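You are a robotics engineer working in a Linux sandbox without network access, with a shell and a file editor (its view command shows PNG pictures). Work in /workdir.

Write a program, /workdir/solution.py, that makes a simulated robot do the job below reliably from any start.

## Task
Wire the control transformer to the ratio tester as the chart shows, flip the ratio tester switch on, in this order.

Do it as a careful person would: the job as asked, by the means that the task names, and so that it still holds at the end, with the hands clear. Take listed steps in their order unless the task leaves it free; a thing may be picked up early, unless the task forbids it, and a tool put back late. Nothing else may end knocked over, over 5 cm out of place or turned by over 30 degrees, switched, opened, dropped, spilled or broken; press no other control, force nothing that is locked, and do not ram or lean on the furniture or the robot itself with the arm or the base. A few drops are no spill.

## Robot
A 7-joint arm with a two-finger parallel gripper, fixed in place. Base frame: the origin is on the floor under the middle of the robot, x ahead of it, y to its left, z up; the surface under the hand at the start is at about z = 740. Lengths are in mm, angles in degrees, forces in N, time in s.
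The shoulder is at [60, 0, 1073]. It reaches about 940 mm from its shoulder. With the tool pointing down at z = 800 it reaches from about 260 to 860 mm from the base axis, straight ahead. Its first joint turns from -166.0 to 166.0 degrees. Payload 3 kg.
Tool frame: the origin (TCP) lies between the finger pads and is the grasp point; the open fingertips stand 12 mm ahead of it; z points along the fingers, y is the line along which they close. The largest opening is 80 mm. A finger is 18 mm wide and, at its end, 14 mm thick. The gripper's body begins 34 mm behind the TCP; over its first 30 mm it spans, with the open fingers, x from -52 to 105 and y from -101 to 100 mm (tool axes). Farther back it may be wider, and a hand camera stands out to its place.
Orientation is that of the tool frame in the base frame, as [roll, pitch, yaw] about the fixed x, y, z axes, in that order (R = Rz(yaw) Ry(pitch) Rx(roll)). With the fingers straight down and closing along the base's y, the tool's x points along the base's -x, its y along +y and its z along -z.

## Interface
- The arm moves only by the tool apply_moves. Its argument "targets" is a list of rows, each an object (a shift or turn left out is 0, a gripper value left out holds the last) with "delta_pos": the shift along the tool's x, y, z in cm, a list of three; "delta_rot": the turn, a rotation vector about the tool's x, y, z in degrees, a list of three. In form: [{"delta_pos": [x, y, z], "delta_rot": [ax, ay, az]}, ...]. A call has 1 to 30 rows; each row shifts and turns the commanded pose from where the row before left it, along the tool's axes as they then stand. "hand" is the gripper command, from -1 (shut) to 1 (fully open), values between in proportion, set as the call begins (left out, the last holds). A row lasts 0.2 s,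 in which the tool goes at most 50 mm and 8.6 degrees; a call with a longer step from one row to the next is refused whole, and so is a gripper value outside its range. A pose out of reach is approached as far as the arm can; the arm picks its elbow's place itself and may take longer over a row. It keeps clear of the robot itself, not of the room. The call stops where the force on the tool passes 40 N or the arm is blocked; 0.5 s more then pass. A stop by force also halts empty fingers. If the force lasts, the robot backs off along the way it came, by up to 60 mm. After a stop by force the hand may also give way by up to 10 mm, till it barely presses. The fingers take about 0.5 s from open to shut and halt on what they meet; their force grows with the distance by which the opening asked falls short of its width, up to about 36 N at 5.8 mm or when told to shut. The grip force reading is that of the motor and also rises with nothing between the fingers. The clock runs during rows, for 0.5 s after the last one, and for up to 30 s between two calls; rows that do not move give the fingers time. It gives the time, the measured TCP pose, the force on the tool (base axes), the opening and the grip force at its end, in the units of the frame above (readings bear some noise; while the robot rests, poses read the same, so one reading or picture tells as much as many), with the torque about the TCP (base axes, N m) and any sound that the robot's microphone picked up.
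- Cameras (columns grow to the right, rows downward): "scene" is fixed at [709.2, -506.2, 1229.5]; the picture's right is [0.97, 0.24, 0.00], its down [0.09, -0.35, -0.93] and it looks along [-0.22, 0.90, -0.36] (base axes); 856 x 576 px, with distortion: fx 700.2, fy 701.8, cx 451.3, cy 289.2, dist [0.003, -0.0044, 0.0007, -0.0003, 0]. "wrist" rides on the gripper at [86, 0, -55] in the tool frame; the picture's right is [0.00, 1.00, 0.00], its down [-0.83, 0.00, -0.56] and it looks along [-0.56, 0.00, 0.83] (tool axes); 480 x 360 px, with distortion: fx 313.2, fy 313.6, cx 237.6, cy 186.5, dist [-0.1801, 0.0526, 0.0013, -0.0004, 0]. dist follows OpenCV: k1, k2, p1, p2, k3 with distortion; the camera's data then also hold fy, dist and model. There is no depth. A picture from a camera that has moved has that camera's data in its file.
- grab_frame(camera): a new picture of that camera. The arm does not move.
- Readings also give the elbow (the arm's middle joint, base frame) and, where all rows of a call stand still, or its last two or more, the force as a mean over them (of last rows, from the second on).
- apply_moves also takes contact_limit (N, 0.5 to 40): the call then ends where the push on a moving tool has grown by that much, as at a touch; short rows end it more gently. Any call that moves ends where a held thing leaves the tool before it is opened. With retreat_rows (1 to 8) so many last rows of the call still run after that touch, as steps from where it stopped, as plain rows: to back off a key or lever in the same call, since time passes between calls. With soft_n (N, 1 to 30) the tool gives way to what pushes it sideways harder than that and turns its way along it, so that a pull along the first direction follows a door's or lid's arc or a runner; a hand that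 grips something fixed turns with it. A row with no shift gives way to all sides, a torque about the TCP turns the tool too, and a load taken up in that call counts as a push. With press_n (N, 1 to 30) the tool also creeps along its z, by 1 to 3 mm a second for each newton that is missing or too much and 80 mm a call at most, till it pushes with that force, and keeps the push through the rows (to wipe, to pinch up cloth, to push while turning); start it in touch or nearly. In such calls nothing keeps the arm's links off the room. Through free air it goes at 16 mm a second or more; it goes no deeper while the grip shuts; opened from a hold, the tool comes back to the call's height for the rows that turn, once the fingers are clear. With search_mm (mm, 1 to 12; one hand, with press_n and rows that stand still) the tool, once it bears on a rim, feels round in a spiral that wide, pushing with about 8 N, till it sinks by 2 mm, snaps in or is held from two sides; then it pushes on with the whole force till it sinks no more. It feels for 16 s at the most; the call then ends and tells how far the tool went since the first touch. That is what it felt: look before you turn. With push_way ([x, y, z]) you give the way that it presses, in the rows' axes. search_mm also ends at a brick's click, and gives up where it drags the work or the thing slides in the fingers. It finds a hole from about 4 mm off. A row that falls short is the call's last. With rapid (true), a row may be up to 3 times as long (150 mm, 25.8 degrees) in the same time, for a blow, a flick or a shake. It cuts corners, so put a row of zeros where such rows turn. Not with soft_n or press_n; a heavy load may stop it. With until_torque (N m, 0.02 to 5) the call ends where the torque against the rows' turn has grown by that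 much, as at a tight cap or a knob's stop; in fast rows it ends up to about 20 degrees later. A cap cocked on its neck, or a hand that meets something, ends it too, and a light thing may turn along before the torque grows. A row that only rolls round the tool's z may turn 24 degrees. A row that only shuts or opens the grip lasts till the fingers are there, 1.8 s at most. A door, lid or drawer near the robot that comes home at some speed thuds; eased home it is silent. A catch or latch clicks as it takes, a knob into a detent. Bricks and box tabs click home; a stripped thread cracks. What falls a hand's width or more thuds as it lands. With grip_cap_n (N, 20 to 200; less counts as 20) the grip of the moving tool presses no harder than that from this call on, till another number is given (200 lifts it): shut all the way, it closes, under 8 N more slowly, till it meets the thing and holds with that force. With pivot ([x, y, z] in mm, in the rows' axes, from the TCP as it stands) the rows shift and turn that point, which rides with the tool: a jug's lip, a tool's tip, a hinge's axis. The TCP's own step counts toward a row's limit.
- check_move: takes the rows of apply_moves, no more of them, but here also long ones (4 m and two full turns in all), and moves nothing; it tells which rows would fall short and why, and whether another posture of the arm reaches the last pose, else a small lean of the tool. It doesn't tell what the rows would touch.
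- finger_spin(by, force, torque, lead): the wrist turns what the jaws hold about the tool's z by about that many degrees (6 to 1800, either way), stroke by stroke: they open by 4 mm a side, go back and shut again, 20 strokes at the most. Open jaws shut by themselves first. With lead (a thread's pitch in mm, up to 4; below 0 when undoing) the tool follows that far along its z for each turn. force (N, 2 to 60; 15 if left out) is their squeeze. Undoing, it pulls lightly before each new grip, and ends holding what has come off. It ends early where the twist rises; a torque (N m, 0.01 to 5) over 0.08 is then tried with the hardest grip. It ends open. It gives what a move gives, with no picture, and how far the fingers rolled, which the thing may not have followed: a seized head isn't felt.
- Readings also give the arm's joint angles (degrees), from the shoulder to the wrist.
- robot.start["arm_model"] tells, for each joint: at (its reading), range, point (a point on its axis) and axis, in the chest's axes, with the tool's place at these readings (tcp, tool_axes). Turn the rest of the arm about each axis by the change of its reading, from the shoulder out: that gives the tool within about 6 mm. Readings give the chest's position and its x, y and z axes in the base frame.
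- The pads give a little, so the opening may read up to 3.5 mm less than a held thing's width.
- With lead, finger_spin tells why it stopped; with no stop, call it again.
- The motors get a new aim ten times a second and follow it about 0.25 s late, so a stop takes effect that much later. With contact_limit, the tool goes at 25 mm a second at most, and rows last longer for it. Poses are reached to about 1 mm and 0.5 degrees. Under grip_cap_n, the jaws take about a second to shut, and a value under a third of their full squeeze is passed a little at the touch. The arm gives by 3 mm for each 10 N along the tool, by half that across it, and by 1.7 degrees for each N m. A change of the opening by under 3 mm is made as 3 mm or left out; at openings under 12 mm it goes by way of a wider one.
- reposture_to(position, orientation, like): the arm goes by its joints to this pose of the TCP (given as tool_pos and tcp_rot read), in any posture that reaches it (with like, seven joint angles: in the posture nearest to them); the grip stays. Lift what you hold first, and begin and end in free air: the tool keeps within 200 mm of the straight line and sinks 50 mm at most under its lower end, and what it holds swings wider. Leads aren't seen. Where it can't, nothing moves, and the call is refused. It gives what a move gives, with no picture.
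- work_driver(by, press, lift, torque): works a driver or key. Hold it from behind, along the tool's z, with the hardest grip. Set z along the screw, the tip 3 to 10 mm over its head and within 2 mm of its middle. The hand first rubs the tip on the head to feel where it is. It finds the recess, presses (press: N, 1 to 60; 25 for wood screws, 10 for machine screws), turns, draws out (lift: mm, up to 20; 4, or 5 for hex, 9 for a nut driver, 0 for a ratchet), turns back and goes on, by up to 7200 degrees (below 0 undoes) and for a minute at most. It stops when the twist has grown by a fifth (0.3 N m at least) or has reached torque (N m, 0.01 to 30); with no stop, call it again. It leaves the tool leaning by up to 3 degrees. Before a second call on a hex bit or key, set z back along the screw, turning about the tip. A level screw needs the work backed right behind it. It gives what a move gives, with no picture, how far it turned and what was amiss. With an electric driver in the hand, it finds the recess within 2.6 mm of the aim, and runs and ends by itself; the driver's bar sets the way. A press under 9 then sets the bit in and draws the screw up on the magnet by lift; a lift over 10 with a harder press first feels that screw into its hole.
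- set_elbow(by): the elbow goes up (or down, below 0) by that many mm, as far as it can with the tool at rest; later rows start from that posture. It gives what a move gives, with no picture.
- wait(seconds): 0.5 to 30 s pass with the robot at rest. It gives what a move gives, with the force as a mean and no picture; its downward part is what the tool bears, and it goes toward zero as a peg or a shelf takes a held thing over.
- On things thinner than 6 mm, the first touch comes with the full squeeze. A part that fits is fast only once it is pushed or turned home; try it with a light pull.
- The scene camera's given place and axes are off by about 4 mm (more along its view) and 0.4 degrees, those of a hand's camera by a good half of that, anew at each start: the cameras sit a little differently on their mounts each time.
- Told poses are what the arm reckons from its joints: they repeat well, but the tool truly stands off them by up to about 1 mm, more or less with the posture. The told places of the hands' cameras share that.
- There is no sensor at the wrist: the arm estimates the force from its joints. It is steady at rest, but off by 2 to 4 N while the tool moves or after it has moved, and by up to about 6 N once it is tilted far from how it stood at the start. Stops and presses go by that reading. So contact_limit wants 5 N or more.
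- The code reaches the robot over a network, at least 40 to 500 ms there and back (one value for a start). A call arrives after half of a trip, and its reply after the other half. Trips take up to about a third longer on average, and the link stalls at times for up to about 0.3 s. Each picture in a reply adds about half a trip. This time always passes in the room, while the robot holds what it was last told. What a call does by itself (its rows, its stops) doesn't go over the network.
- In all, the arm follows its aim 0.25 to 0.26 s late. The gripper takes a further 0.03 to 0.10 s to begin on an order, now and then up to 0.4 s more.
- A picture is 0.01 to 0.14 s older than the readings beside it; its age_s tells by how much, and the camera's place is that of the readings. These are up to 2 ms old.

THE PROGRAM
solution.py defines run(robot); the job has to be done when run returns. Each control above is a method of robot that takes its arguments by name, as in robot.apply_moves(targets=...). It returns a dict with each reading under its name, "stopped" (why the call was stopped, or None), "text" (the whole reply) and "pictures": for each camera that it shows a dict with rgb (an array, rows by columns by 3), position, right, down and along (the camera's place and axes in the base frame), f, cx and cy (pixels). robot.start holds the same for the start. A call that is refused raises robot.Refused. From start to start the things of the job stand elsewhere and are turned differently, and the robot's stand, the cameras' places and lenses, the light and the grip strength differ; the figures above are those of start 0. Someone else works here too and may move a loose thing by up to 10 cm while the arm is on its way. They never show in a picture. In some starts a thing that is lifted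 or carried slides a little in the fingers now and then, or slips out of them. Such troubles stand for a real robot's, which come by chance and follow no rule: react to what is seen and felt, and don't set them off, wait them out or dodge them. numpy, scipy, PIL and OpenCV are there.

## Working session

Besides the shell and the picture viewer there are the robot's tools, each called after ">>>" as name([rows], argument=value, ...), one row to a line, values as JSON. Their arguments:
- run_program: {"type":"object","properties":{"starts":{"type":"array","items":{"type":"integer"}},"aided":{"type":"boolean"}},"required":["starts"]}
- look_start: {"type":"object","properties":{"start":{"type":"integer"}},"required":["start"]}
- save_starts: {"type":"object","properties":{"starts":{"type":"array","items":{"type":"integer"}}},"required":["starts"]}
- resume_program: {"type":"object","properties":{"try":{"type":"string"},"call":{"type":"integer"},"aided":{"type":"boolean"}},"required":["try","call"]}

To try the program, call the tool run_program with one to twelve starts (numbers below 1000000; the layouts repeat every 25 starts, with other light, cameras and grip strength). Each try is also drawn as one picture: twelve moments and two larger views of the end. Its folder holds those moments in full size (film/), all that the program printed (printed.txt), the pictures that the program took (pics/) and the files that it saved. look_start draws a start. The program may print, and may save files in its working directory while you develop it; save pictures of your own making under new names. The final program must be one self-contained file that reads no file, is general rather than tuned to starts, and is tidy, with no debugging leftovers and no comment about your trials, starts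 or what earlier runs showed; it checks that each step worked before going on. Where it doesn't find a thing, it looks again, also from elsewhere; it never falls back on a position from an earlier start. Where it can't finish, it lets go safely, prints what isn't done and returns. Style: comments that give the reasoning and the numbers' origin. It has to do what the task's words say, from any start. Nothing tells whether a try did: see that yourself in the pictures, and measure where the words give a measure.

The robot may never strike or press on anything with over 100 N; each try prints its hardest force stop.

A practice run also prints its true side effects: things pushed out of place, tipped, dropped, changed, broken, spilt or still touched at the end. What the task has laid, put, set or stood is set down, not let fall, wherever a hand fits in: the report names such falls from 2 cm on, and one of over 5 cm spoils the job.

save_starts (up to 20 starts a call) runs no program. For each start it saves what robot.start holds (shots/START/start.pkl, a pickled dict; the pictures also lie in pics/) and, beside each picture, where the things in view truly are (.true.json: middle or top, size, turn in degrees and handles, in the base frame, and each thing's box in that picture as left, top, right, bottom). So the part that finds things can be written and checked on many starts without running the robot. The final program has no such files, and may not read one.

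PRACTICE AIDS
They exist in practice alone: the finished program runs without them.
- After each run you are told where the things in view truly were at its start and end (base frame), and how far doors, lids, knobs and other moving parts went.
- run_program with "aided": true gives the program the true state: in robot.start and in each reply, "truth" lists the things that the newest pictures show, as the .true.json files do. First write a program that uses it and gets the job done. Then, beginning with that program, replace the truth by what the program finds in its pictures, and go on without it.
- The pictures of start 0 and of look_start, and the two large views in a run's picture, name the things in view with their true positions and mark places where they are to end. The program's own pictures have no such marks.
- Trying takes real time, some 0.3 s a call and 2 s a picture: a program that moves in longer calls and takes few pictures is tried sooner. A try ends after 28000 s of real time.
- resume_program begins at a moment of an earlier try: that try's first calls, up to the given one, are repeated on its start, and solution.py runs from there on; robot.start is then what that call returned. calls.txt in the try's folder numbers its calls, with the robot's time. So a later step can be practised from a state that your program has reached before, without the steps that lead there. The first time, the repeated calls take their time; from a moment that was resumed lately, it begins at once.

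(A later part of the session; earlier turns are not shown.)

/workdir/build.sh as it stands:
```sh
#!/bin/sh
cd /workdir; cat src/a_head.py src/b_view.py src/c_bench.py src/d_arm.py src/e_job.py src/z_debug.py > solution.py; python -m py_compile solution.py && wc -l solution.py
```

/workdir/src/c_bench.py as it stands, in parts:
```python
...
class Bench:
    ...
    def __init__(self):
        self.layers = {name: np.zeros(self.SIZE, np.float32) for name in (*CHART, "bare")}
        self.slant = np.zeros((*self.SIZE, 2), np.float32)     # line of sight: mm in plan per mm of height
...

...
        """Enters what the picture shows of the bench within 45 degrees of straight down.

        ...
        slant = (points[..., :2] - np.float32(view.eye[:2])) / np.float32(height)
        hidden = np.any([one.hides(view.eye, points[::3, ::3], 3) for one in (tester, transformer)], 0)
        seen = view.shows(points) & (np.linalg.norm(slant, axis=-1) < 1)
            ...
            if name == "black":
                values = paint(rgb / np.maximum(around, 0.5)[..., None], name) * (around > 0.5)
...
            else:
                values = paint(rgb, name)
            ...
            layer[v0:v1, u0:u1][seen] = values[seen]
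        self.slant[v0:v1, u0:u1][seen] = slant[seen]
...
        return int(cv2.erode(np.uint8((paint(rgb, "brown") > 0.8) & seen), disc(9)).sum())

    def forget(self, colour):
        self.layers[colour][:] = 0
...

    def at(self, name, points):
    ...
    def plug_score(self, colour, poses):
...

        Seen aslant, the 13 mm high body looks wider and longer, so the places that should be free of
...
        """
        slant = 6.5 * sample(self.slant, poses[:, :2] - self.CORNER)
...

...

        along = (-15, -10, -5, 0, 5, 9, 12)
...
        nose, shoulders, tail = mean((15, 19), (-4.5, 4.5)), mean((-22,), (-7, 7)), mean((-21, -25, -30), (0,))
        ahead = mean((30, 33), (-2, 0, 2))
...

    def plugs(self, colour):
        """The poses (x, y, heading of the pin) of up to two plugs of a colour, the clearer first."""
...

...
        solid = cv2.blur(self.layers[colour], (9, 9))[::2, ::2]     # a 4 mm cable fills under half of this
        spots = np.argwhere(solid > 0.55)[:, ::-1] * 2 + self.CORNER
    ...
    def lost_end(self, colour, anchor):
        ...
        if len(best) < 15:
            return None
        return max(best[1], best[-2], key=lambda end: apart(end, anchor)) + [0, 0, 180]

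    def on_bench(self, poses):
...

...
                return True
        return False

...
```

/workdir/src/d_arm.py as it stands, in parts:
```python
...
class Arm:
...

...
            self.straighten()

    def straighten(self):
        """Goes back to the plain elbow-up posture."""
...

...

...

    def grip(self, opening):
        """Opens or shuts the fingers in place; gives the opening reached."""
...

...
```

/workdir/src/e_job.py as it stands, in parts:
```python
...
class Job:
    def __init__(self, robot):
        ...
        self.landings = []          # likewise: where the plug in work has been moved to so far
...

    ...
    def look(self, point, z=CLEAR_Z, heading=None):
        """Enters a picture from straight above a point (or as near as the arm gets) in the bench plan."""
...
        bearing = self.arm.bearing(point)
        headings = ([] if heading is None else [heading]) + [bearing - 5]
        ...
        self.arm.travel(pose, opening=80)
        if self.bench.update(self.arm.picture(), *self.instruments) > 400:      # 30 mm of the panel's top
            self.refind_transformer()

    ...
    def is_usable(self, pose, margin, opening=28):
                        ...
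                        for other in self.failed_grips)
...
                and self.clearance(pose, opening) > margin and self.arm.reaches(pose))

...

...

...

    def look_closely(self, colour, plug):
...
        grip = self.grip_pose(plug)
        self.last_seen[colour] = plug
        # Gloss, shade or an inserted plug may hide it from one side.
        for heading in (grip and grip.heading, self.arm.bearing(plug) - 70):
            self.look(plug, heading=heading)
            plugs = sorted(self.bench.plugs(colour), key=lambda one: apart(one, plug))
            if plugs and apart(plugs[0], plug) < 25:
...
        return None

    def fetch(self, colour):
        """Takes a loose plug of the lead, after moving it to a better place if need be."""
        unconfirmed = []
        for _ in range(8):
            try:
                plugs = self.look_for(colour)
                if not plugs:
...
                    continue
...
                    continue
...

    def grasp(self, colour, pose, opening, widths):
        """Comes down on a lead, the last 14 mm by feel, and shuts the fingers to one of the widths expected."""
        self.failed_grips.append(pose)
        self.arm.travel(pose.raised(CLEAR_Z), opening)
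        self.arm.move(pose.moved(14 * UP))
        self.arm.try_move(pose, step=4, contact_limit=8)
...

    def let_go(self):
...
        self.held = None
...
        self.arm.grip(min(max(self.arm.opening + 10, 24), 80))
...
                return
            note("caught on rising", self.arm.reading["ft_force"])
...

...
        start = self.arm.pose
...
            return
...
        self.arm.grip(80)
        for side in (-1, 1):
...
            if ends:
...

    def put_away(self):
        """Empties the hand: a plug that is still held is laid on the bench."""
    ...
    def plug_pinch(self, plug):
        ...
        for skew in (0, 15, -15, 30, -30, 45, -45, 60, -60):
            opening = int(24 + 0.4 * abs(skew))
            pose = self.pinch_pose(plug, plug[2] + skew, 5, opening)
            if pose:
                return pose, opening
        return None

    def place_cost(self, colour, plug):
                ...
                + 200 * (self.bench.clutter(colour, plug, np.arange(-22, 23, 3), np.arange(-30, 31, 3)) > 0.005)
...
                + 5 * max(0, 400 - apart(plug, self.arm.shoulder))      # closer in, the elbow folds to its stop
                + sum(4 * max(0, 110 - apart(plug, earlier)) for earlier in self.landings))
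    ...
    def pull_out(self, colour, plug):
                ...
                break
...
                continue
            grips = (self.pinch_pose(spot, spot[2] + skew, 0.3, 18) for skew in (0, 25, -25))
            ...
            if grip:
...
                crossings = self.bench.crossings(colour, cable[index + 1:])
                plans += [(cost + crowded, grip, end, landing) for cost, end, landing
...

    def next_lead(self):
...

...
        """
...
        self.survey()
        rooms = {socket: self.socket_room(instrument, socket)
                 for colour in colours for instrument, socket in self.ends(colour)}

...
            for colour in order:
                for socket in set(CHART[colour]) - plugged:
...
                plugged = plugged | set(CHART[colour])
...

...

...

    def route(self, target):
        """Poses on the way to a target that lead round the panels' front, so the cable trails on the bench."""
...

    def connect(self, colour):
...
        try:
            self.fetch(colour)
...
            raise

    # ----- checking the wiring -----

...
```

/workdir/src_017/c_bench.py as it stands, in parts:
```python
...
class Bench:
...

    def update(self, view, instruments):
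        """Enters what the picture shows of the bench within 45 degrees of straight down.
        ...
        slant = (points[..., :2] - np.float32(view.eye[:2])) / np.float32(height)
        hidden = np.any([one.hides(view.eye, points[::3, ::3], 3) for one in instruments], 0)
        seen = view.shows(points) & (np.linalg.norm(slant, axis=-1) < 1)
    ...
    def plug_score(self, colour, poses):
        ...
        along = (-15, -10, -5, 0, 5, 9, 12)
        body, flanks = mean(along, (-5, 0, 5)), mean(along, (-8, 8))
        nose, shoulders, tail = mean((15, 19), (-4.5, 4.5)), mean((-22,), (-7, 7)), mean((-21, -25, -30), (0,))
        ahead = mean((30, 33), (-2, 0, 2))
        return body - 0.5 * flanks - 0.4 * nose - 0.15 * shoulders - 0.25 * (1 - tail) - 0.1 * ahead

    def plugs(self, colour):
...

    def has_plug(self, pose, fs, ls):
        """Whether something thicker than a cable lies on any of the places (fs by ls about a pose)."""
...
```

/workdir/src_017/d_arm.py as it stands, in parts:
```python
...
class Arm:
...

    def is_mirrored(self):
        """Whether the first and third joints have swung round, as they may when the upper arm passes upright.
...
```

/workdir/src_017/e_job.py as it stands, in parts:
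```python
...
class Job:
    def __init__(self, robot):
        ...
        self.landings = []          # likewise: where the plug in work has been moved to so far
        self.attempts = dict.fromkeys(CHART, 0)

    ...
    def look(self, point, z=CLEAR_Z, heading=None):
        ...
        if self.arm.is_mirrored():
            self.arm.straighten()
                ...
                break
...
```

```bash
cd /workdir && cp -r src src_017 && cat > e3.py <<'EOF'
from ed import Ed
e=Ed('c_bench.py')
e.rep('''        self.slant = np.zeros((*self.SIZE, 2), np.float32)     # line of sight: mm in plan per mm of height
''','''        self.slant = np.zeros((*self.SIZE, 2), np.float32)     # line of sight: mm in plan per mm of height
        self.found = {}                                        # colour -> its plugs, till the plan changes
''')
e.rep('''    def update(self, view, instruments):''','''    def update(self, view, tester, transformer):''')
e.rep('''for one in instruments], 0)''','''for one in (tester, transformer)], 0)''')
e.rep('''                values = paint(rgb / np.maximum(around, 0.5)[..., None], name) * (around > 0.5)
''','''                values = paint(rgb / np.maximum(around, 0.5)[..., None], name) * (around > 0.5)
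                values *= tester.local(points)[..., 0] < 170        # behind the tester lies its mains cord
''')
e.rep('''        self.slant[v0:v1, u0:u1][seen] = slant[seen]
''','''        self.slant[v0:v1, u0:u1][seen] = slant[seen]
        self.found = {}
''')
e.rep('''        self.layers[colour][:] = 0
''','''        self.layers[colour][:] = 0
        self.found = {}
''')
e.rep('''        its colour move out by as much.
''','''        its colour move out by as much. One flank may be taken up by the lead's other plug.
''')
e.rep('''        body, flanks = mean(along, (-5, 0, 5)), mean(along, (-8, 8))
''','''        body = mean(along, (-5, 0, 5))
        freer, other = np.sort([mean(along, (-8,)), mean(along, (8,))], 0)
''')
e.rep('''        return body - 0.5 * flanks - 0.4 * nose - 0.15 * shoulders - 0.25 * (1 - tail) - 0.1 * ahead
''','''        return body - 0.4 * freer - 0.15 * other - 0.4 * nose - 0.15 * shoulders - 0.25 * (1 - tail) - 0.1 * ahead
''')
e.rep('''the clearer first."""
        solid =''','''the clearer first."""
        if colour not in self.found:
            self.found[colour] = self.search(colour)
        return self.found[colour]

    def search(self, colour):
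        solid =''')
e.cut('''    def has_plug(self''',None,'''    def is_covered(self, colour, others):
        """Whether one of the other leads lies across this one, so that lifting it would hook that one."""
        for plug in self.plugs(colour):
            cable = self.cable_of(colour, plug)
            points = place(grid((0, 1.5, 3, 4.5), (-2, 0, 2), [0]), cable).reshape(-1, 3, 3)
            own = self.at(colour, points).max(1) if len(cable) else 1
            if len(cable) and any(((self.at(name, points).max(1) > 0.7) & (own < 0.4)).any() for name in others):
                return True
        return False

    def meets_plug(self, pose, opening):
        """Whether the fingers would come down or shut on a lying plug, other than one right between them."""
        others = [plug for colour in CHART for plug in self.plugs(colour) if apart(plug, pose.at) > 10]
        shape = np.vstack([grid(np.arange(-17, 14, 3), (-6.5, 6.5), [0]), grid((-21, 17, 22, 27), [0], [0])])
        tips = pose.at + 8 * pose.axes[:, 2]
        points = (place(shape, np.reshape(others, (-1, 3))) - tips) @ turn(UP, pose.heading)
        return bool((np.abs(points[..., :2]) < [13, opening / 2 + 16]).all(-1).any())
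''')
e.save()

e=Ed('d_arm.py')
e.cut('''    def is_mirrored(self):''','''    def grip(self''','''    def is_contorted(self):
        """Whether the shoulder or the wrist has swung round, as they may when the arm passes through a
        stretched-out posture of theirs. Their joints are then close to the stops."""
        first, _, third, _, fifth = self.reading["joint angles"][:5]
        return max(abs(first - self.bearing(self.pose.at)), abs(third), abs(fifth) - 15) > 90

    def straighten(self):
        """Goes back to the plain elbow-up posture."""
        pose, bearing = self.pose, float(np.clip(self.bearing(self.pose.at), -120, 120))
        high = CLEAR_Z + 100        # a move by joints may sag 50 mm on the way, and roll the hand

        def rest(reach, heading):
            return Pose(at_height(self.shoulder + reach * way(bearing), high), heading, 0)

        self.try_move(pose.raised(CLEAR_Z))
        for lean in (0, 15, 30):    # with the wrist swung round, the hand may rise only if it leans out further
            if self.pose.at[2] < high - 20:
                self.try_move(pose.raised(high)._replace(tilt=pose.tilt + lean))
        if self.pose.at[2] < high - 20:
            raise Trouble("the hand could not be raised")
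        self.try_move(rest(480, pose.heading))      # the upper arm stands upright there and can swing back freely
        for reach, skew in itertools.product((600, 520, 440), (-45, -135)):
            target = rest(reach, bearing + skew)
            try:
                self.reading = self.robot.reposture_to(
                    position=target.at.tolist(), like=[bearing, 15, 0, 120, 0, 45, -180.0 - skew],
                    orientation=Rotation.from_matrix(target.axes).as_euler("xyz", degrees=True).tolist())
            except self.robot.Refused:
                continue
            self.command = self.tool
            note("straightened", reach, skew, self.reading["joint angles"])
            if not self.reading["stopped"]:
                return
            break
        raise Trouble("the arm could not be straightened")

''')
e.save()

e=Ed('e_job.py')
e.rep("self.attempts = dict.fromkeys(CHART, 0)","self.setbacks = dict.fromkeys(CHART, 0)")
e.rep('''        if self.arm.is_mirrored():
            self.arm.straighten()
        bearing''','''        if self.arm.is_contorted():
            self.arm.straighten()
        bearing''')
e.rep("self.bench.update(self.arm.picture(), self.instruments)","self.bench.update(self.arm.picture(), *self.instruments)")
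e.rep('''                and self.clearance(pose, opening) > margin and self.arm.reaches(pose))''','''                and not self.bench.meets_plug(pose, opening)
                and self.clearance(pose, opening) > margin and self.arm.reaches(pose))''')
e.cut('''    def look_closely(self''','''    def grasp(self''','''    def first_plug(self, colour, plugs):
        """Of a lead's loose plugs the easier one; but one before a socket is cleared first, as it may be covered."""
        def rank(plug):
            exposed = self.is_before_socket(plug) and len(self.landings) < 3 and not self.setbacks[colour]
            effort = self.effort(colour, plug)
            return not exposed, -effort if exposed else effort, apart(plug, self.tester.pose)

        return min(plugs, key=rank) if len(plugs) > 1 else plugs[0]

    def look_closely(self, colour, plug):
        """The plug's pose from a close look at it, or None if it isn't there."""
        grip = self.grip_pose(plug)
        self.last_seen[colour] = plug
        # Gloss, shade or an inserted plug may hide it from one side.
        for heading in (grip and grip.heading, self.arm.bearing(plug) - 70):
            self.look(plug, heading=heading)
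            plugs = sorted(self.bench.plugs(colour), key=lambda one: apart(one, plug))
            if plugs and apart(plugs[0], plug) < 25:
                self.last_seen[colour] = plugs[-1]
                return plugs[0]
        return None

    def fetch(self, colour):
        """Takes a loose plug of the lead, after moving it to a better place if need be."""
        unconfirmed = []
        for _ in range(8):
            try:
                plugs = self.look_for(colour)
                if not plugs:
                    self.pull_out(colour, self.lost_end(colour))
                    continue
                self.arm.unwind()
                guess = self.first_plug(colour, plugs)
                plug = self.look_closely(colour, guess)
                self.arm.unwind()
                if plug is None:        # someone has moved it; or, if seen there once more, it lies half hidden
                    note("unconfirmed", colour, guess)
                    if any(apart(guess, other) < 15 for other in unconfirmed):
                        self.pull_out(colour, guess)
                    unconfirmed.append(guess)
                    continue
                effort = self.effort(colour, plug)
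                note("fetch", colour, plug, float(self.bench.plug_score(colour, plug[None])[0]), effort)
                if effort == 0:
                    return self.take(colour, plug)
                (self.shift_plug if effort == 1 else self.pull_out)(colour, plug)
            finally:
                self.bench.forget(colour)
        raise Trouble(f"the {colour} plug could not be taken")

    def lost_end(self, colour):
        anchor = self.anchor(colour)
        end = self.bench.lost_end(colour, self.tester.pose if anchor is None else anchor)
        if end is None:
            raise Trouble(f"no loose {colour} plug was found")
        return end

''')
e.rep('''        self.failed_grips.append(pose)
        self.bench.forget(colour)
''','''        self.failed_grips.append(pose)
''')
e.cut('''    def let_go(self):''','''    def put_away(self):''','''    def let_go(self):
        """Opens the fingers and rises by feel, making sure that no cable comes along."""
        self.held = None
        touched = self.arm.pose.at[2] < CLEAR_Z - 5 or self.arm.reading["stopped"]
        self.arm.grip(min(max(self.arm.opening + 10, 24), 80))
        for swing in (0, 40, -40):
            if swing or touched and any(instrument.plugged for instrument in self.instruments):
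                self.shed(swing)
            if not self.arm.try_move(self.arm.pose.raised(CLEAR_Z), contact_limit=SNAG):
                return
            note("caught on rising", self.arm.reading["ft_force"])
        raise Trouble("a cable hangs on the fingers")

    def shed(self, swing):
        """A cable that hangs from a socket may come to rest on a pad's shoulder. It slides off when the
        open hand, just above the inserted plugs, goes 60 mm towards that finger's side."""
        start = self.arm.pose
        middle = start._replace(at=at_height(start.at, SOCKET_Z + 40))
        if self.clearance(middle, 80) < 8:
            return
        self.arm.try_move(middle, contact_limit=10)
        self.arm.grip(80)
        for side in (-1, 1):
            ends = [self.arm.pose._replace(at=at_height(start.at, self.arm.pose.at[2]) + side * length
                                           * way(start.heading + 90), heading=start.heading + swing)
                    for length in (70, 45, 20)]
            ends = [end for end in ends if self.clearance(end, 80) > 8]
            if ends:
                self.arm.try_move(ends[0], contact_limit=10)

''')
e.cut('''            opening = int(24 + 0.4 * abs(skew))''','''        return None

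    def place_cost''','''            opening = int(24 + 0.4 * abs(skew))
            pose = self.pinch_pose(plug, plug[2] + skew, 5, opening)
            if pose:
                return pose, opening
''')
e.rep('''                + 5 * max(0, 400 -''','''                + 200 * (self.anchor(colour) is None and self.is_before_socket(plug))
                + 5 * max(0, 400 -''')
e.rep('''            if not self.bench.on_bench(spot)[0] or self.bench.has_plug(spot, (-9, 0, 9), np.arange(-24, 25, 3)):
''','''            if not self.bench.on_bench(spot)[0]:
''')
e.rep('''                crowded = 1000 * self.bench.clutter(colour, spot, np.arange(-11, 12, 2), np.arange(-23, 24, 2))
''','''                crowded = 3000 * self.bench.clutter(colour, spot, np.arange(-11, 12, 2), np.arange(-23, 24, 2))
''')
e.cut('''    def next_lead(self):''','''    def route(self''','''    def next_lead(self):
        """The lead of the next plug, by these rules in their order.

        One that has resisted three times waits. None may take the room that another needs. One that lies
        under another loose lead waits for that. One that is begun is finished. Else it is the one nearest to
        the panels, which would soon be covered; but the outermost sockets' cables would hang over the way by
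        which the other leads come, so those count as farther.
        """
        colours = list(dict.fromkeys(colour for colour, _ in self.missing()))
        self.survey()
        rooms = {socket: self.socket_room(instrument, socket)
                 for colour in colours for instrument, socket in self.ends(colour)}

        def lacking_room(order):
            plugged, lacking = self.tester.plugged | self.transformer.plugged, 0.0
            for colour in order:
                for socket in set(CHART[colour]) - plugged:
                    lacking += 5 - self.best_roll(rooms[socket], plugged)[1]
                plugged = plugged | set(CHART[colour])
            return round(lacking)

        def rank(colour):
            others = [other for other in colours if other != colour]
            far = min([apart(plug, self.front) + 150 * self.is_tangled(colour, plug)
                       - 300 * self.is_before_socket(plug) for plug in self.bench.plugs(colour)], default=1000)
            return (self.setbacks[colour] // 3,
                    min(lacking_room((colour, *rest)) for rest in itertools.permutations(others)),
                    self.bench.is_covered(colour, others), self.anchor(colour) is None,
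                    far + 150 * bool({"H1", "24 V"} & set(CHART[colour])))

        note("ranks", {c: tuple(int(v) for v in rank(c)) for c in colours})
        return min(colours, key=rank)

''')
e.cut('''    def connect(self, colour):''','''    # ----- checking the wiring''','''    def connect(self, colour):
        """Plugs in a loose end of a lead: into the nearer instrument, unless its other plug lies before that socket."""
        try:
            self.fetch(colour)
            self.plug_in(*min([end for end in self.ends(colour) if end[1] not in end[0].plugged], key=lambda end: (
                end[0].overhangs(self.last_seen[colour], [end[1]]), apart(end[0].pose, self.arm.pose.at))))
        except Trouble:
            self.setbacks[colour] += 1
            raise

''')
e.rep('''        if self.arm.is_contorted():
            self.arm.straighten()
        bearing''','''        self.arm.unwind()
        bearing''')
e.save()
e=Ed('d_arm.py')
e.cut('''    def is_contorted(self):''','''    def straighten(self):''','''    def unwind(self):
        """The shoulder or the wrist may swing round where their joints pass through a straight line. They
        are then close to their stops, and little is in reach."""
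        first, _, third, _, fifth = self.reading["joint angles"][:5]
        if abs(first - self.bearing(self.pose.at)) > 90 or abs(third) > 90 or abs(fifth) > 105:
            self.straighten()

''')
e.save()
EOF
python e3.py && ./build.sh && cat > t24.py <<'EOF'
# single-picture plug detection against the truth, over aided logs
from rp import *
import glob,sys,re
m=cur(); rows=[]
for d in sorted(glob.glob('runs/01[56]_*')):
    st,L=pickle.load(open(d+'/log.pkl','rb'))
    line=open(d+'/notes.txt').readline()
    ps=[np.array(x.split(),float) for x in re.findall(r'\[([-\d. ]+)\]',line)]
    if len(ps)!=2: continue
    te,tr=m.Instrument(m.TESTER,ps[0]),m.Instrument(m.TRANSFORMER,ps[1]); white=None; err=np.zeros(3); n=0
    for i,(name,kw,o) in enumerate(L[:620],1):
        if name!='grab_frame': continue
        tool=(np.array(o['tool_pos']),Rotation.from_euler('xyz',o['tcp_rot'],degrees=True).as_matrix())
        v=m.View(o['pictures']['wrist'],tool,o['width'],err,white); white=v.white; n+=1
        if n==1: err=m.mount_error(v); continue
        if o['width']<70 or abs(o['tcp_rot'][1]+30)>2: continue
        T=[t for t in o['truth'] if 'plug' in t['name']]
        for I in (te,tr):
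            for s,l in I.sockets.items():
                if any(np.linalg.norm(np.array(t['centre'])-I.point(-13,l,790))<8 for t in T): I.plugged.add(s)
        b=m.Bench(); b.update(v,te,tr)
        for c in m.CHART:
            tt=[t for t in T if t['name'].startswith(c) and t['centre'][2]<760]
            for p in b.plugs(c):
                e=min([(m.apart(p,t['centre']),abs(m.wrap(p[2]-t['yaw']-90))) for t in tt],default=(99,99))
                rows.append((d[5:],i,c,int(tool[0][2]),float(b.plug_score(c,p[None])[0]),*e,*p))
pickle.dump(rows,open('v/rows.pkl','wb'))
for z in (0,1):
    R=[r for r in rows if (r[3]>950)==z]; good=[r for r in R if r[5]<6]
    print('high' if z else 'close',len(R),len(good),'score pct',np.percentile([r[4]*100 for r in good],[1,5,25,50]),'err',np.percentile([r[5] for r in good],[50,95,100]),'ang',np.percentile([min(r[6],180-r[6]) for r in good],[50,95,100]))
    for r in R:
        if r[5]>=6: print('  false',r[:4],np.round(r[4:],2).tolist())
EOF
time python t24.py
```

```text
1617 solution.pyTraceback (most recent call last):
  File "/workdir/t24.py", line 13, in <module>
    tool=(np.array(o['tool_pos']),Rotation.from_euler('xyz',o['tcp_rot'],degrees=True).as_matrix())
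                   ~^^^^^^^^^^^^
KeyError: 'tool_pos'

real	0m0.482s
user	0m0.512s
sys	0m0.090s
```

```bash
cd /workdir && ls && wc -l src/*.py && cat src/a_head.py src/b_view.py
```

```text
__pycache__
base.py
build.sh
chk.py
e1.py
e2.py
e3.py
ed.py
exp1.py
exp2.py
kin.py
lg.py
lp.py
mkexp.sh
pics
rp.py
runs
shots
solution.py
src
src_016
src_017
start0
t1.py
t10.py
t11.py
t12.py
t13.py
t14.py
t15.py
t16.py
t2.py
t20.py
t21.py
t22.py
t23.py
t24.py
t3.py
t4.py
t5.py
t6.py
t7.py
t8.py
t9.py
tools.py
tv.py
v
xs.py
  191 src/a_head.py
  241 src/b_view.py
  180 src/c_bench.py
  212 src/d_arm.py
  753 src/e_job.py
   40 src/z_debug.py
 1617 total
"""Wires a control transformer to a ratio tester with four test leads and switches the tester on.

The wrist camera finds the two instruments and the plugs. Each plug is pinched by its sides, carried
round the front of the instruments, lined up on its socket from a close picture and pushed in till it
snaps. Only when all eight plugs are seen to be home is the switch pushed over.

Lengths are in mm, angles in degrees, forces in N. A "local" frame has f ahead, l to the left and z up.
"""
import functools
import itertools
from collections import namedtuple

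import cv2
import numpy as np
from scipy.spatial.transform import Rotation

# ---------------------------------------------------------------------------------------------------
# The job and its things. Sizes were measured in calibrated wrist pictures; places are always looked for.
# ---------------------------------------------------------------------------------------------------

# The chart "RATIO TEST T120": lead colour -> (tester socket, transformer socket).
CHART = {"red": ("H1", "230 V"), "black": ("H2", "N"), "yellow": ("X1", "24 V"), "blue": ("X2", "0 V")}

TABLE = 740.0               # height of the bench top
SOCKET_Z = TABLE + 50.0     # both socket rows
PLUG_Z = TABLE + 6.5        # axis of a lying plug, whose body is 13 mm square
PLUG_NOSE = 13.0            # from a plug's middle to its body's front, which meets the panel when home
PLUG_TIP = 27.0             # ... and to the tip of its pin
PLUG_BODY = 30.0            # length of the body, which tapers into the cable behind that
LEAD_LENGTH = 430.0         # from plug to plug

# Instruments as boxes (f0, f1, l0, l1, top) about the middle of the socket panel, f pointing inwards.
# The first box is the one that is recognised by its paint.
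TESTER = dict(name="tester", paint="slate", painted_front=False,
              sockets={"H1": 60.0, "H2": 20.0, "X1": -20.0, "X2": -60.0},
              boxes=[(0, 170, -98, 98, TABLE + 100),       # case
                     (32, 68, -62, -48, TABLE + 131),      # switch lever, either way
                     (70, 100, -120, 120, TABLE + 8),      # bolted feet
                     (280, 480, -360, 90, TABLE + 300)])   # the chart on its stand behind it
TRANSFORMER = dict(name="transformer", paint="brown", painted_front=True,
                   sockets={"230 V": 74.0, "N": 40.0, "0 V": -6.0, "12 V": -40.0, "24 V": -74.0},
                   boxes=[(0, 20, -95, 95, TABLE + 96),    # terminal panel
                          (20, 140, -45, 45, TABLE + 100), # coil
                          (63, 113, -50, 50, TABLE + 124), # core
                          (20, 150, -66, 66, TABLE + 5)])  # base plate
LEVER = (50.0, -55.0, TABLE + 102)      # the switch's pivot in the tester's frame


class Trouble(Exception):
    """A step did not work; the caller looks again and retries."""


# ---------------------------------------------------------------------------------------------------
# Geometry
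# ---------------------------------------------------------------------------------------------------

UP = np.array([0.0, 0.0, 1.0])


def turn(axis, degrees):
    """Rotation matrix about a unit axis."""
    x, y, z = axis
    cross = np.array([[0, -z, y], [z, 0, -x], [-y, x, 0]])
    angle = np.radians(degrees)
    return np.eye(3) + np.sin(angle) * cross + (1 - np.cos(angle)) * cross @ cross


def way(heading):
    """Level unit vector(s) for heading(s)."""
    angle = np.radians(heading)
    return np.stack([np.cos(angle), np.sin(angle), np.zeros_like(angle)], -1)


def heading_of(vector):
    return float(np.degrees(np.arctan2(vector[1], vector[0])))


def wrap(angle):
    return (angle + 180.0) % 360.0 - 180.0


def at_height(point, z):
    return np.array([point[0], point[1], z], float)


def apart(a, b):
    """Distance in plan."""
    return float(np.hypot(a[0] - b[0], a[1] - b[1]))


def grid(*axes):
    """All combinations of the values along the axes, as rows."""
    return np.stack(np.meshgrid(*axes, indexing="ij"), -1).reshape(-1, len(axes)).astype(float)


def place(local, poses):
    """Local points (n, 3) or (m, n, 3) in the base frame, for m poses given as rows of x, y, heading."""
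    ahead = way(poses[:, 2:3])
    left = way(poses[:, 2:3] + 90)
    origin = poses[:, None, :] * [1, 1, 0]
    return origin + local[..., :1] * ahead + local[..., 1:2] * left + local[..., 2:] * UP


def climb(score, pose, step, rounds):
    """Raises score(poses) over x, y, heading on a small grid that follows the best and then halves."""
    pose, offsets = np.array(pose, float), grid(*[(0, -1, 1)] * 3) * step
    for _ in range(rounds):
        for _ in range(8):
            values = score(pose + offsets)
            best = int(np.argmax(values))
            pose = pose + offsets[best]
            if best == 0:
                break
        offsets = offsets / 2
    return pose, float(values[best])


def sample(layer, xy):
    """Interpolated values of a picture at (column, row) places of any shape; 0 outside it."""
    flat = np.asarray(xy, np.float32).reshape(-1, 2)
    padded = np.resize(flat, (len(flat) // 1024 + 1, 1024, 2))    # remap takes under 32768 in a row
    values = cv2.remap(layer, padded, None, cv2.INTER_LINEAR, borderValue=0)
    return values.reshape(-1, *layer.shape[2:])[:len(flat)].reshape(xy.shape[:-1] + layer.shape[2:])


def disc(diameter):
    return cv2.getStructuringElement(cv2.MORPH_ELLIPSE, (diameter, diameter))


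def peak(response):
    """Column and row of a picture's maximum, to a fraction of a pixel (by a parabola each way)."""
    row, column = np.add(np.unravel_index(np.argmax(response[1:-1, 1:-1]), np.subtract(response.shape, 2)), 1)

    def vertex(before, at, after):
        return np.clip((after - before) / max(2 * (2 * at - before - after), 1e-9), -1, 1)

    return np.array([column + vertex(*response[row, column - 1:column + 2]),
                     row + vertex(*response[row - 1:row + 2, column])])


class Instrument:
    """The tester or the transformer at a pose (x, y, heading) of its panel's middle."""

    def __init__(self, model, pose):
        self.model, self.name, self.sockets = model, model["name"], model["sockets"]
        self.pose = np.array(pose, float)
        self.plugged = set()

    @property
    def heading(self):
        return self.pose[2]

    def point(self, f, l, z):
        return place(np.array([[f, l, z]], float), self.pose[None])[0, 0]

    def local(self, points):
        return (points - self.pose * [1, 1, 0]) @ turn(UP, self.heading)

    def plug_box(self, socket):
        """Body and strain relief of a plug that is home."""
        return -41, 0, self.sockets[socket] - 7, self.sockets[socket] + 7, SOCKET_Z + 7

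    def boxes(self):
        return self.model["boxes"] + [self.plug_box(socket) for socket in self.plugged]

    def distance(self, points, boxes=None):
        """Distance from the points to the nearest box; below 0 inside one."""
        f, l, z = self.local(points).T
        nearest = np.inf
        for f0, f1, l0, l1, top in self.boxes() if boxes is None else boxes:
            gaps = np.stack([np.maximum(f0 - f, f - f1), np.maximum(l0 - l, l - l1), z - top])
            outside = np.sqrt((np.maximum(gaps, 0) ** 2).sum(0))
            nearest = min(nearest, (outside + np.minimum(gaps.max(0), 0)).min())
        return float(nearest)

    def overhangs(self, point, sockets):
        """Whether cables from these sockets would hang over a place; they reach the bench 150 mm out."""
        f, l, _ = self.local(at_height(point, 0))
        return any(-150 < f < 0 and abs(l - self.sockets[socket]) < 35 for socket in sockets)

    def hides(self, eye, points, margin):
        """Whether the line of sight from the eye to each point passes through a box grown by the margin."""
        eye, rays = self.local(eye), self.local(points) - self.local(eye) + 1e-9
        hidden = np.zeros(points.shape[:-1], bool)
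        for f0, f1, l0, l1, top in self.boxes():
            floor = SOCKET_Z - 7 if f1 <= 0 else TABLE      # one sees under an inserted plug
            near = (np.array([f0, l0, floor]) - margin - eye) / rays
            far = (np.array([f1, l1, top]) + margin - eye) / rays
            enter, leave = np.minimum(near, far).max(-1), np.maximum(near, far).min(-1)
            hidden |= (enter < leave) & (enter < 1) & (leave > 0)
        return hidden


# ---------------------------------------------------------------------------------------------------
# Pictures
# ---------------------------------------------------------------------------------------------------

class View:
    """A wrist picture, its camera, and its colours relative to the grey-white bench top."""

    def __init__(self, picture, tool, opening, mount_error, white):
        self.tool_at, self.tool_axes = tool
        self.eye = np.array(picture["position"], float) + self.tool_axes @ mount_error
        u, _, vt = np.linalg.svd(np.array([picture["right"], picture["down"], picture["along"]], float))
        self.axes = u @ vt
        self.matrix = np.array([[picture["f"], 0, picture["cx"]],
                                [0, picture.get("fy", picture["f"]), picture["cy"]], [0, 0, 1]], float)
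        self.dist = np.array(picture.get("dist", np.zeros(5)), float)
        raw = cv2.GaussianBlur(picture["rgb"].astype(np.float32), (0, 0), 0.6)
        self.free = self.outside_fingers(raw.shape[:2], opening)
        self.white = self.bench_colour(raw, white)
        self.rgb = raw / self.white

    def outside_fingers(self, shape, opening):
        """1 where the picture shows the room, 0 on the fingers (their outline, grown by 1 mm)."""
        free = np.ones(shape, np.float32)
        for side in (-1, 1):
            for inner, outer, zs in ((-1, 15, (-7, 13)), (6, 21, (-15, -6)), (10, 28, (-30, -14))):
                corners = grid((-10, 10), side * (opening / 2 + np.array([inner, outer])), zs)
                outline = self.project(self.tool_at + corners @ self.tool_axes.T)
                cv2.fillConvexPoly(free, cv2.convexHull(np.int32(outline)), 0)
        return free

    def bench_colour(self, raw, before):
        """The brighter of the nearly grey pixels are bench top; with too few, the last estimate holds."""
        pixels = raw[self.free > 0][::7]
        cast = pixels / (np.float32([1, 1, 1]) if before is None else before)
        grey = pixels[cast.min(1) > (0.68 if before is None else 0.85) * cast.max(1)]
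        if before is not None and len(grey) < 0.25 * len(pixels):
            return before
        return np.median(grey[grey.sum(1) >= np.percentile(grey.sum(1), 40)], 0)

    def project(self, points):
        seen = (np.asarray(points, np.float32) - np.float32(self.eye)) @ np.float32(self.axes.T)
        depth = np.maximum(seen[..., 2], 1)
        # The lens model holds only near the picture; places far outside it must stay outside.
        x, y = np.clip(seen[..., 0] / depth, -1.6, 1.6), np.clip(seen[..., 1] / depth, -1.6, 1.6)
        k1, k2, p1, p2, k3 = self.dist.tolist()
        r2 = x * x + y * y
        radial = 1 + r2 * (k1 + r2 * (k2 + r2 * k3))
        (fx, _, cx), (_, fy, cy) = self.matrix[:2].tolist()
        return np.stack([fx * (x * radial + 2 * p1 * x * y + p2 * (r2 + 2 * x * x)) + cx,
                         fy * (y * radial + p1 * (r2 + 2 * y * y) + 2 * p2 * x * y) + cy], -1)

    def ray(self, pixel):
        x, y = cv2.undistortPointsIter(np.array(pixel, float).reshape(1, 1, 2), self.matrix, self.dist,
                                       None, None, (cv2.TERM_CRITERIA_COUNT, 30, 0)).ravel()
        ray = np.array([x, y, 1]) @ self.axes
        return ray / np.linalg.norm(ray)

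    def drop(self, ray, z):
        """Where a line of sight comes down to height z."""
        return self.eye + ray * (z - self.eye[2]) / min(ray[2], -0.1)

    def colours(self, points):
        return sample(self.rgb, self.project(points))

    def shows(self, points):
        return sample(self.free, self.project(points)) > 0.99


def paint(rgb, name):
    """How much a colour (bench top = 1, 1, 1) looks like a paint, from 0 to 1.

    Lit from above they read: red (1.1, .34, .3), yellow (1.3, 1.1, .3), blue (.33, .55, .95), black
    (.33, .33, .33), brown (.62, .38, .27), slate (.57, .66, .77). Ratios to the brightest channel
    are used, as shade changes them little.
    """
    bright = np.maximum(rgb.max(-1), 1e-3)
    r, g, b = np.moveaxis(rgb, -1, 0) / np.maximum(bright, 0.25)

    def ramp(value, zero, one):
        return np.clip((value - zero) / (one - zero), 0, 1)

    if name == "red":       # the second term keeps out the orange-brown of wood and stains
        return ramp(r - g - 1.5 * np.maximum(g - b, 0), 0.1, 0.55) * ramp(bright, 0.3, 0.55)
    if name == "yellow":
        return ramp(np.minimum(r, g) - b - np.maximum(r - g, 0), 0.04, 0.34) * ramp(bright, 0.4, 0.7)
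    if name == "blue":
        return ramp(b - r, 0.15, 0.6) * ramp(bright, 0.3, 0.5)
    if name == "brown":
        return (ramp(r - g, 0.05, 0.28) * ramp(r - g, 0.62, 0.5) * ramp(g - b, 0.3, 0.2)
                * ramp(bright, 1.0, 0.8))
    if name == "slate":
        return (ramp(b - r, 0.06, 0.2) * ramp(b - r, 0.6, 0.45) * ramp(b - g, 0.01, 0.06)
                * ramp(rgb[..., 0], 0.85, 0.7) * ramp(bright, 0.3, 0.42))
    grey = ramp(np.ptp(rgb, axis=-1), 0.3, 0.17)
    if name == "black":
        return ramp(bright, 0.75, 0.42) * grey
    return ramp(bright, 0.4, 0.55) * grey       # bare bench top


def mount_error(view):
    """The camera's true place minus its told place, in tool axes, from a picture of the open fingers.

    Each dark pad ends in a wedge on its white finger. The wedge's point is a fixed spot of the hand and
    shows the same on any background, so the lines of sight to the two points meet at the camera.
    """
    grey = np.log(view.rgb.mean(-1) + 0.06)
    row, column = np.mgrid[-30:31, -30:31].astype(np.float32)
    across = column - np.where(row < 0, -0.48 * row, 0.60 * row)       # the two edges' slopes
    wedge = -across * np.exp(-across ** 2 / 4.5) * ((abs(row) > 4) & (abs(row) < 27))
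    normal, right_side = np.zeros((3, 3)), np.zeros(3)
    for side in (-1, 1):
        spot = view.tool_at + view.tool_axes @ [9.9, side * 48.7, -5.6]
        u, v = np.int32(view.project(spot)) - 28                       # search 8 mm each way
        response = cv2.filter2D(grey, -1, np.ascontiguousarray(wedge[:, ::-side]))
        ray = view.ray(peak(response[v:v + 57, u:u + 57]) + [u, v])
        across_ray = np.eye(3) - np.outer(ray, ray)
        normal += across_ray
        right_side += across_ray @ spot
    return (np.linalg.solve(normal, right_side) - view.eye) @ view.tool_axes


def outline_score(view, layer, model, poses, reach):
    """For each pose: how well the paint ends along the painted box's outline, 1 for all of it.

    An edge is part of the outline if just one of its two faces is painted and turned to the camera.
    The paint is compared `reach` mm to either side of it, square to the line of sight.
    """
    f0, f1, l0, l1, top = model["boxes"][0]
    low, high = np.array([f0, l0, TABLE], float), np.array([f1, l1, top], float)
    spots, faces = [], []
    for a, b in itertools.combinations(range(3), 2):
        along = 3 - a - b
        for sign_a, sign_b in itertools.product((-1, 1), repeat=2):
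            for share in np.linspace(0.15, 0.85, 4 + int(high[along] - low[along]) // 30):
                spot = low + share * (high - low)
                spot[a], spot[b] = (high if sign_a > 0 else low)[a], (high if sign_b > 0 else low)[b]
                spots.append(spot)
                faces.append([np.eye(3)[a] * sign_a, np.eye(3)[b] * sign_b])
    spots, faces = np.array(spots), np.array(faces)
    offset = view.eye - poses * [1, 1, 0]
    eye = np.stack([(offset * way(poses[:, 2])).sum(1), (offset * way(poses[:, 2] + 90)).sum(1), offset[:, 2]], 1)
    sight = eye[:, None] - spots
    shown = np.einsum("psk,sfk->psf", sight, faces) > 0
    shown &= model["painted_front"] | (faces[..., 0] >= 0)
    outward = np.cross(np.cross(faces[:, 0], faces[:, 1]), sight)
    other_face = np.where(shown[..., :1], faces[:, 1], faces[:, 0])
    outward *= (np.sign((outward * other_face).sum(-1)) * reach / np.linalg.norm(outward, axis=-1))[..., None]
    inner, outer = view.project(place(spots - outward, poses)), view.project(place(spots + outward, poses))
    on_outline = shown[..., 0] != shown[..., 1]
    step = (sample(layer, inner) - sample(layer, outer)) * sample(view.free, inner) * sample(view.free, outer)
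    return (step * on_outline).sum(1) / np.maximum(on_outline.sum(1), 1)


def fit_instrument(view, model, pose):
    """Fits an instrument's outline near a pose; gives the pose and its score."""
    layer = np.float32(paint(view.rgb, model["paint"]))
    for reach, blur in ((8, 2.5), (2.5, 1.0)):
        soft = cv2.GaussianBlur(layer, (0, 0), blur)
        pose, score = climb(lambda poses: outline_score(view, soft, model, poses, reach), pose,
                            np.array([0.5, 0.5, 0.35]) * reach, 3)
    return pose, score


def search_instrument(view, model, shoulder):
    """The best pose of an instrument in the whole picture, with its panel turned towards the robot."""
    layer = np.float32(paint(view.rgb, model["paint"]))
    f0, f1, _, _, top = model["boxes"][0]
    step = 10 if f1 - f0 < 50 else 16           # about half the painted box's thickness, at the most
    tops = grid(np.arange(-600, 601, step), np.arange(-600, 601, step), [top]) + at_height(view.eye, 0)
    tops = tops[sample(cv2.blur(layer, (5, 5)) * view.free, view.project(tops)) > 0.35]
    if not len(tops):
        return None, 0.0
    tops = tops[::len(tops) // 700 + 1]
    facing = np.degrees(np.arctan2(tops[:, 1] - shoulder[1], tops[:, 0] - shoulder[0]))
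    soft, guesses = cv2.GaussianBlur(layer, (0, 0), 3), []
    for skew in range(-63, 64, 9):
        poses = tops - way(facing + skew) * (f0 + f1) / 2
        poses[:, 2] = facing + skew
        scores = outline_score(view, soft, model, poses, step)
        guesses.append((scores.max(), poses[np.argmax(scores)]))
    guesses.sort(key=lambda guess: -guess[0])
    return max((fit_instrument(view, model, pose) for _, pose in guesses[:3]), key=lambda fit: fit[1])


def find_socket(view, instrument, socket):
    """The middle of a socket near its expected place and its contrast with the panel (0 to 1); None out of view.

    The panel is redrawn as seen from the front, at 0.5 mm a pixel, and searched for a 16 mm disc that
    differs from it. The line of sight to that disc is then cut with the sockets' known height.
    """
    centre = instrument.point(0, instrument.sockets[socket], SOCKET_Z)
    left = way(instrument.heading + 90)
    offsets = np.arange(-48, 49) / 2
    points = centre + offsets[None, :, None] * left + offsets[:, None, None] * UP
    if not view.shows(points[32:65, 32:65]).all():
        return None
    rgb = view.colours(points)
    # The grey sockets lack the brown panel's colour; the coloured ones are darker than the white panel.
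    plain = (rgb[..., 0] - rgb[..., 2]) / (rgb.max(-1) + 0.02) if instrument.model["painted_front"] else rgb.min(-1)
    panel = np.median(plain[:64, 20:-20][view.shows(points[:64, 20:-20])])
    differs = np.float32(np.clip(1 - plain / max(panel, 0.1), 0, 1))
    radius = np.hypot(*np.meshgrid(offsets[24:-24], offsets[24:-24]))
    inside, ring = radius < 7.7, (radius > 8.2) & (radius < 12)
    response = cv2.filter2D(differs, -1, np.float32(inside / inside.sum() - ring / ring.sum()))
    window = response[24:-24, 36:-36]           # 12 mm up and down, 6 mm to the sides
    sideways, upwards = (peak(window) - [12, 24]) / 2
    ray = centre + sideways * left + upwards * UP - view.eye
    return view.drop(ray / np.linalg.norm(ray), SOCKET_Z), float(window.max())


def find_nose(view, colour, middle, axes):
    """Where a held plug is, from the front end of its body: (ahead, left) of `middle`, and a score 0 to 1."""
    offsets = np.arange(-72, 73) / 4
    nose = middle + axes[:, 0] * PLUG_NOSE
    points = nose + offsets[:, None, None] * axes[:, 0] + offsets[None, :, None] * axes[:, 1]
    rgb = view.colours(points)
    if colour == "black":
        rgb = rgb / max(np.percentile(rgb[80:].max(-1), 70), 0.5)       # the hand shades the bench
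    f, l = np.abs(np.meshgrid(offsets[32:-32], offsets[32:-32], indexing="ij"))
    behind = offsets[32:-32, None] < 0
    body = behind & (f < 7) & (l < 6.8)
    around = ~body & (f < np.where(behind, 7, 3)) & (l < 9.5) & (l > 2.8)       # without the pin
    kernel = np.float32(body / body.sum() - around / around.sum())
    window = cv2.filter2D(np.float32(paint(rgb, colour)), -1, kernel)[32:-32, 56:-56]   # 10 along, 4 across
    left, ahead = (peak(window) - [16, 40]) / 4
    return np.array([ahead, left]), float(window.max())


def find_tail(view, colour, instrument, socket):
    """How far a plug stands out of its socket, from the shoulders at its body's rear, and a score 0 to 1."""
    offsets = np.arange(-60, 61) / 2
    f, l = np.meshgrid(offsets, offsets, indexing="ij")
    rear = np.stack([f - PLUG_BODY, l + instrument.sockets[socket], np.full(f.shape, SOCKET_Z)], -1)
    rgb = view.colours(place(rear.reshape(-1, 3), instrument.pose[None]).reshape(rear.shape))
    f, l = f[36:-36, 36:-36], np.abs(l[36:-36, 36:-36])
    body, beside = (f > 0) & (f < 8) & (l < 6.5), (f < 0) & (f > -8) & (l > 4) & (l < 9)
    kernel = np.float32(body / body.sum() - beside / beside.sum())
    window = cv2.filter2D(np.float32(paint(rgb, colour)), -1, kernel)[30:73, 52:-52]    # 15 out, 6 in, 4 across
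    return (30 - peak(window)[1]) / 2, float(window.max())
```

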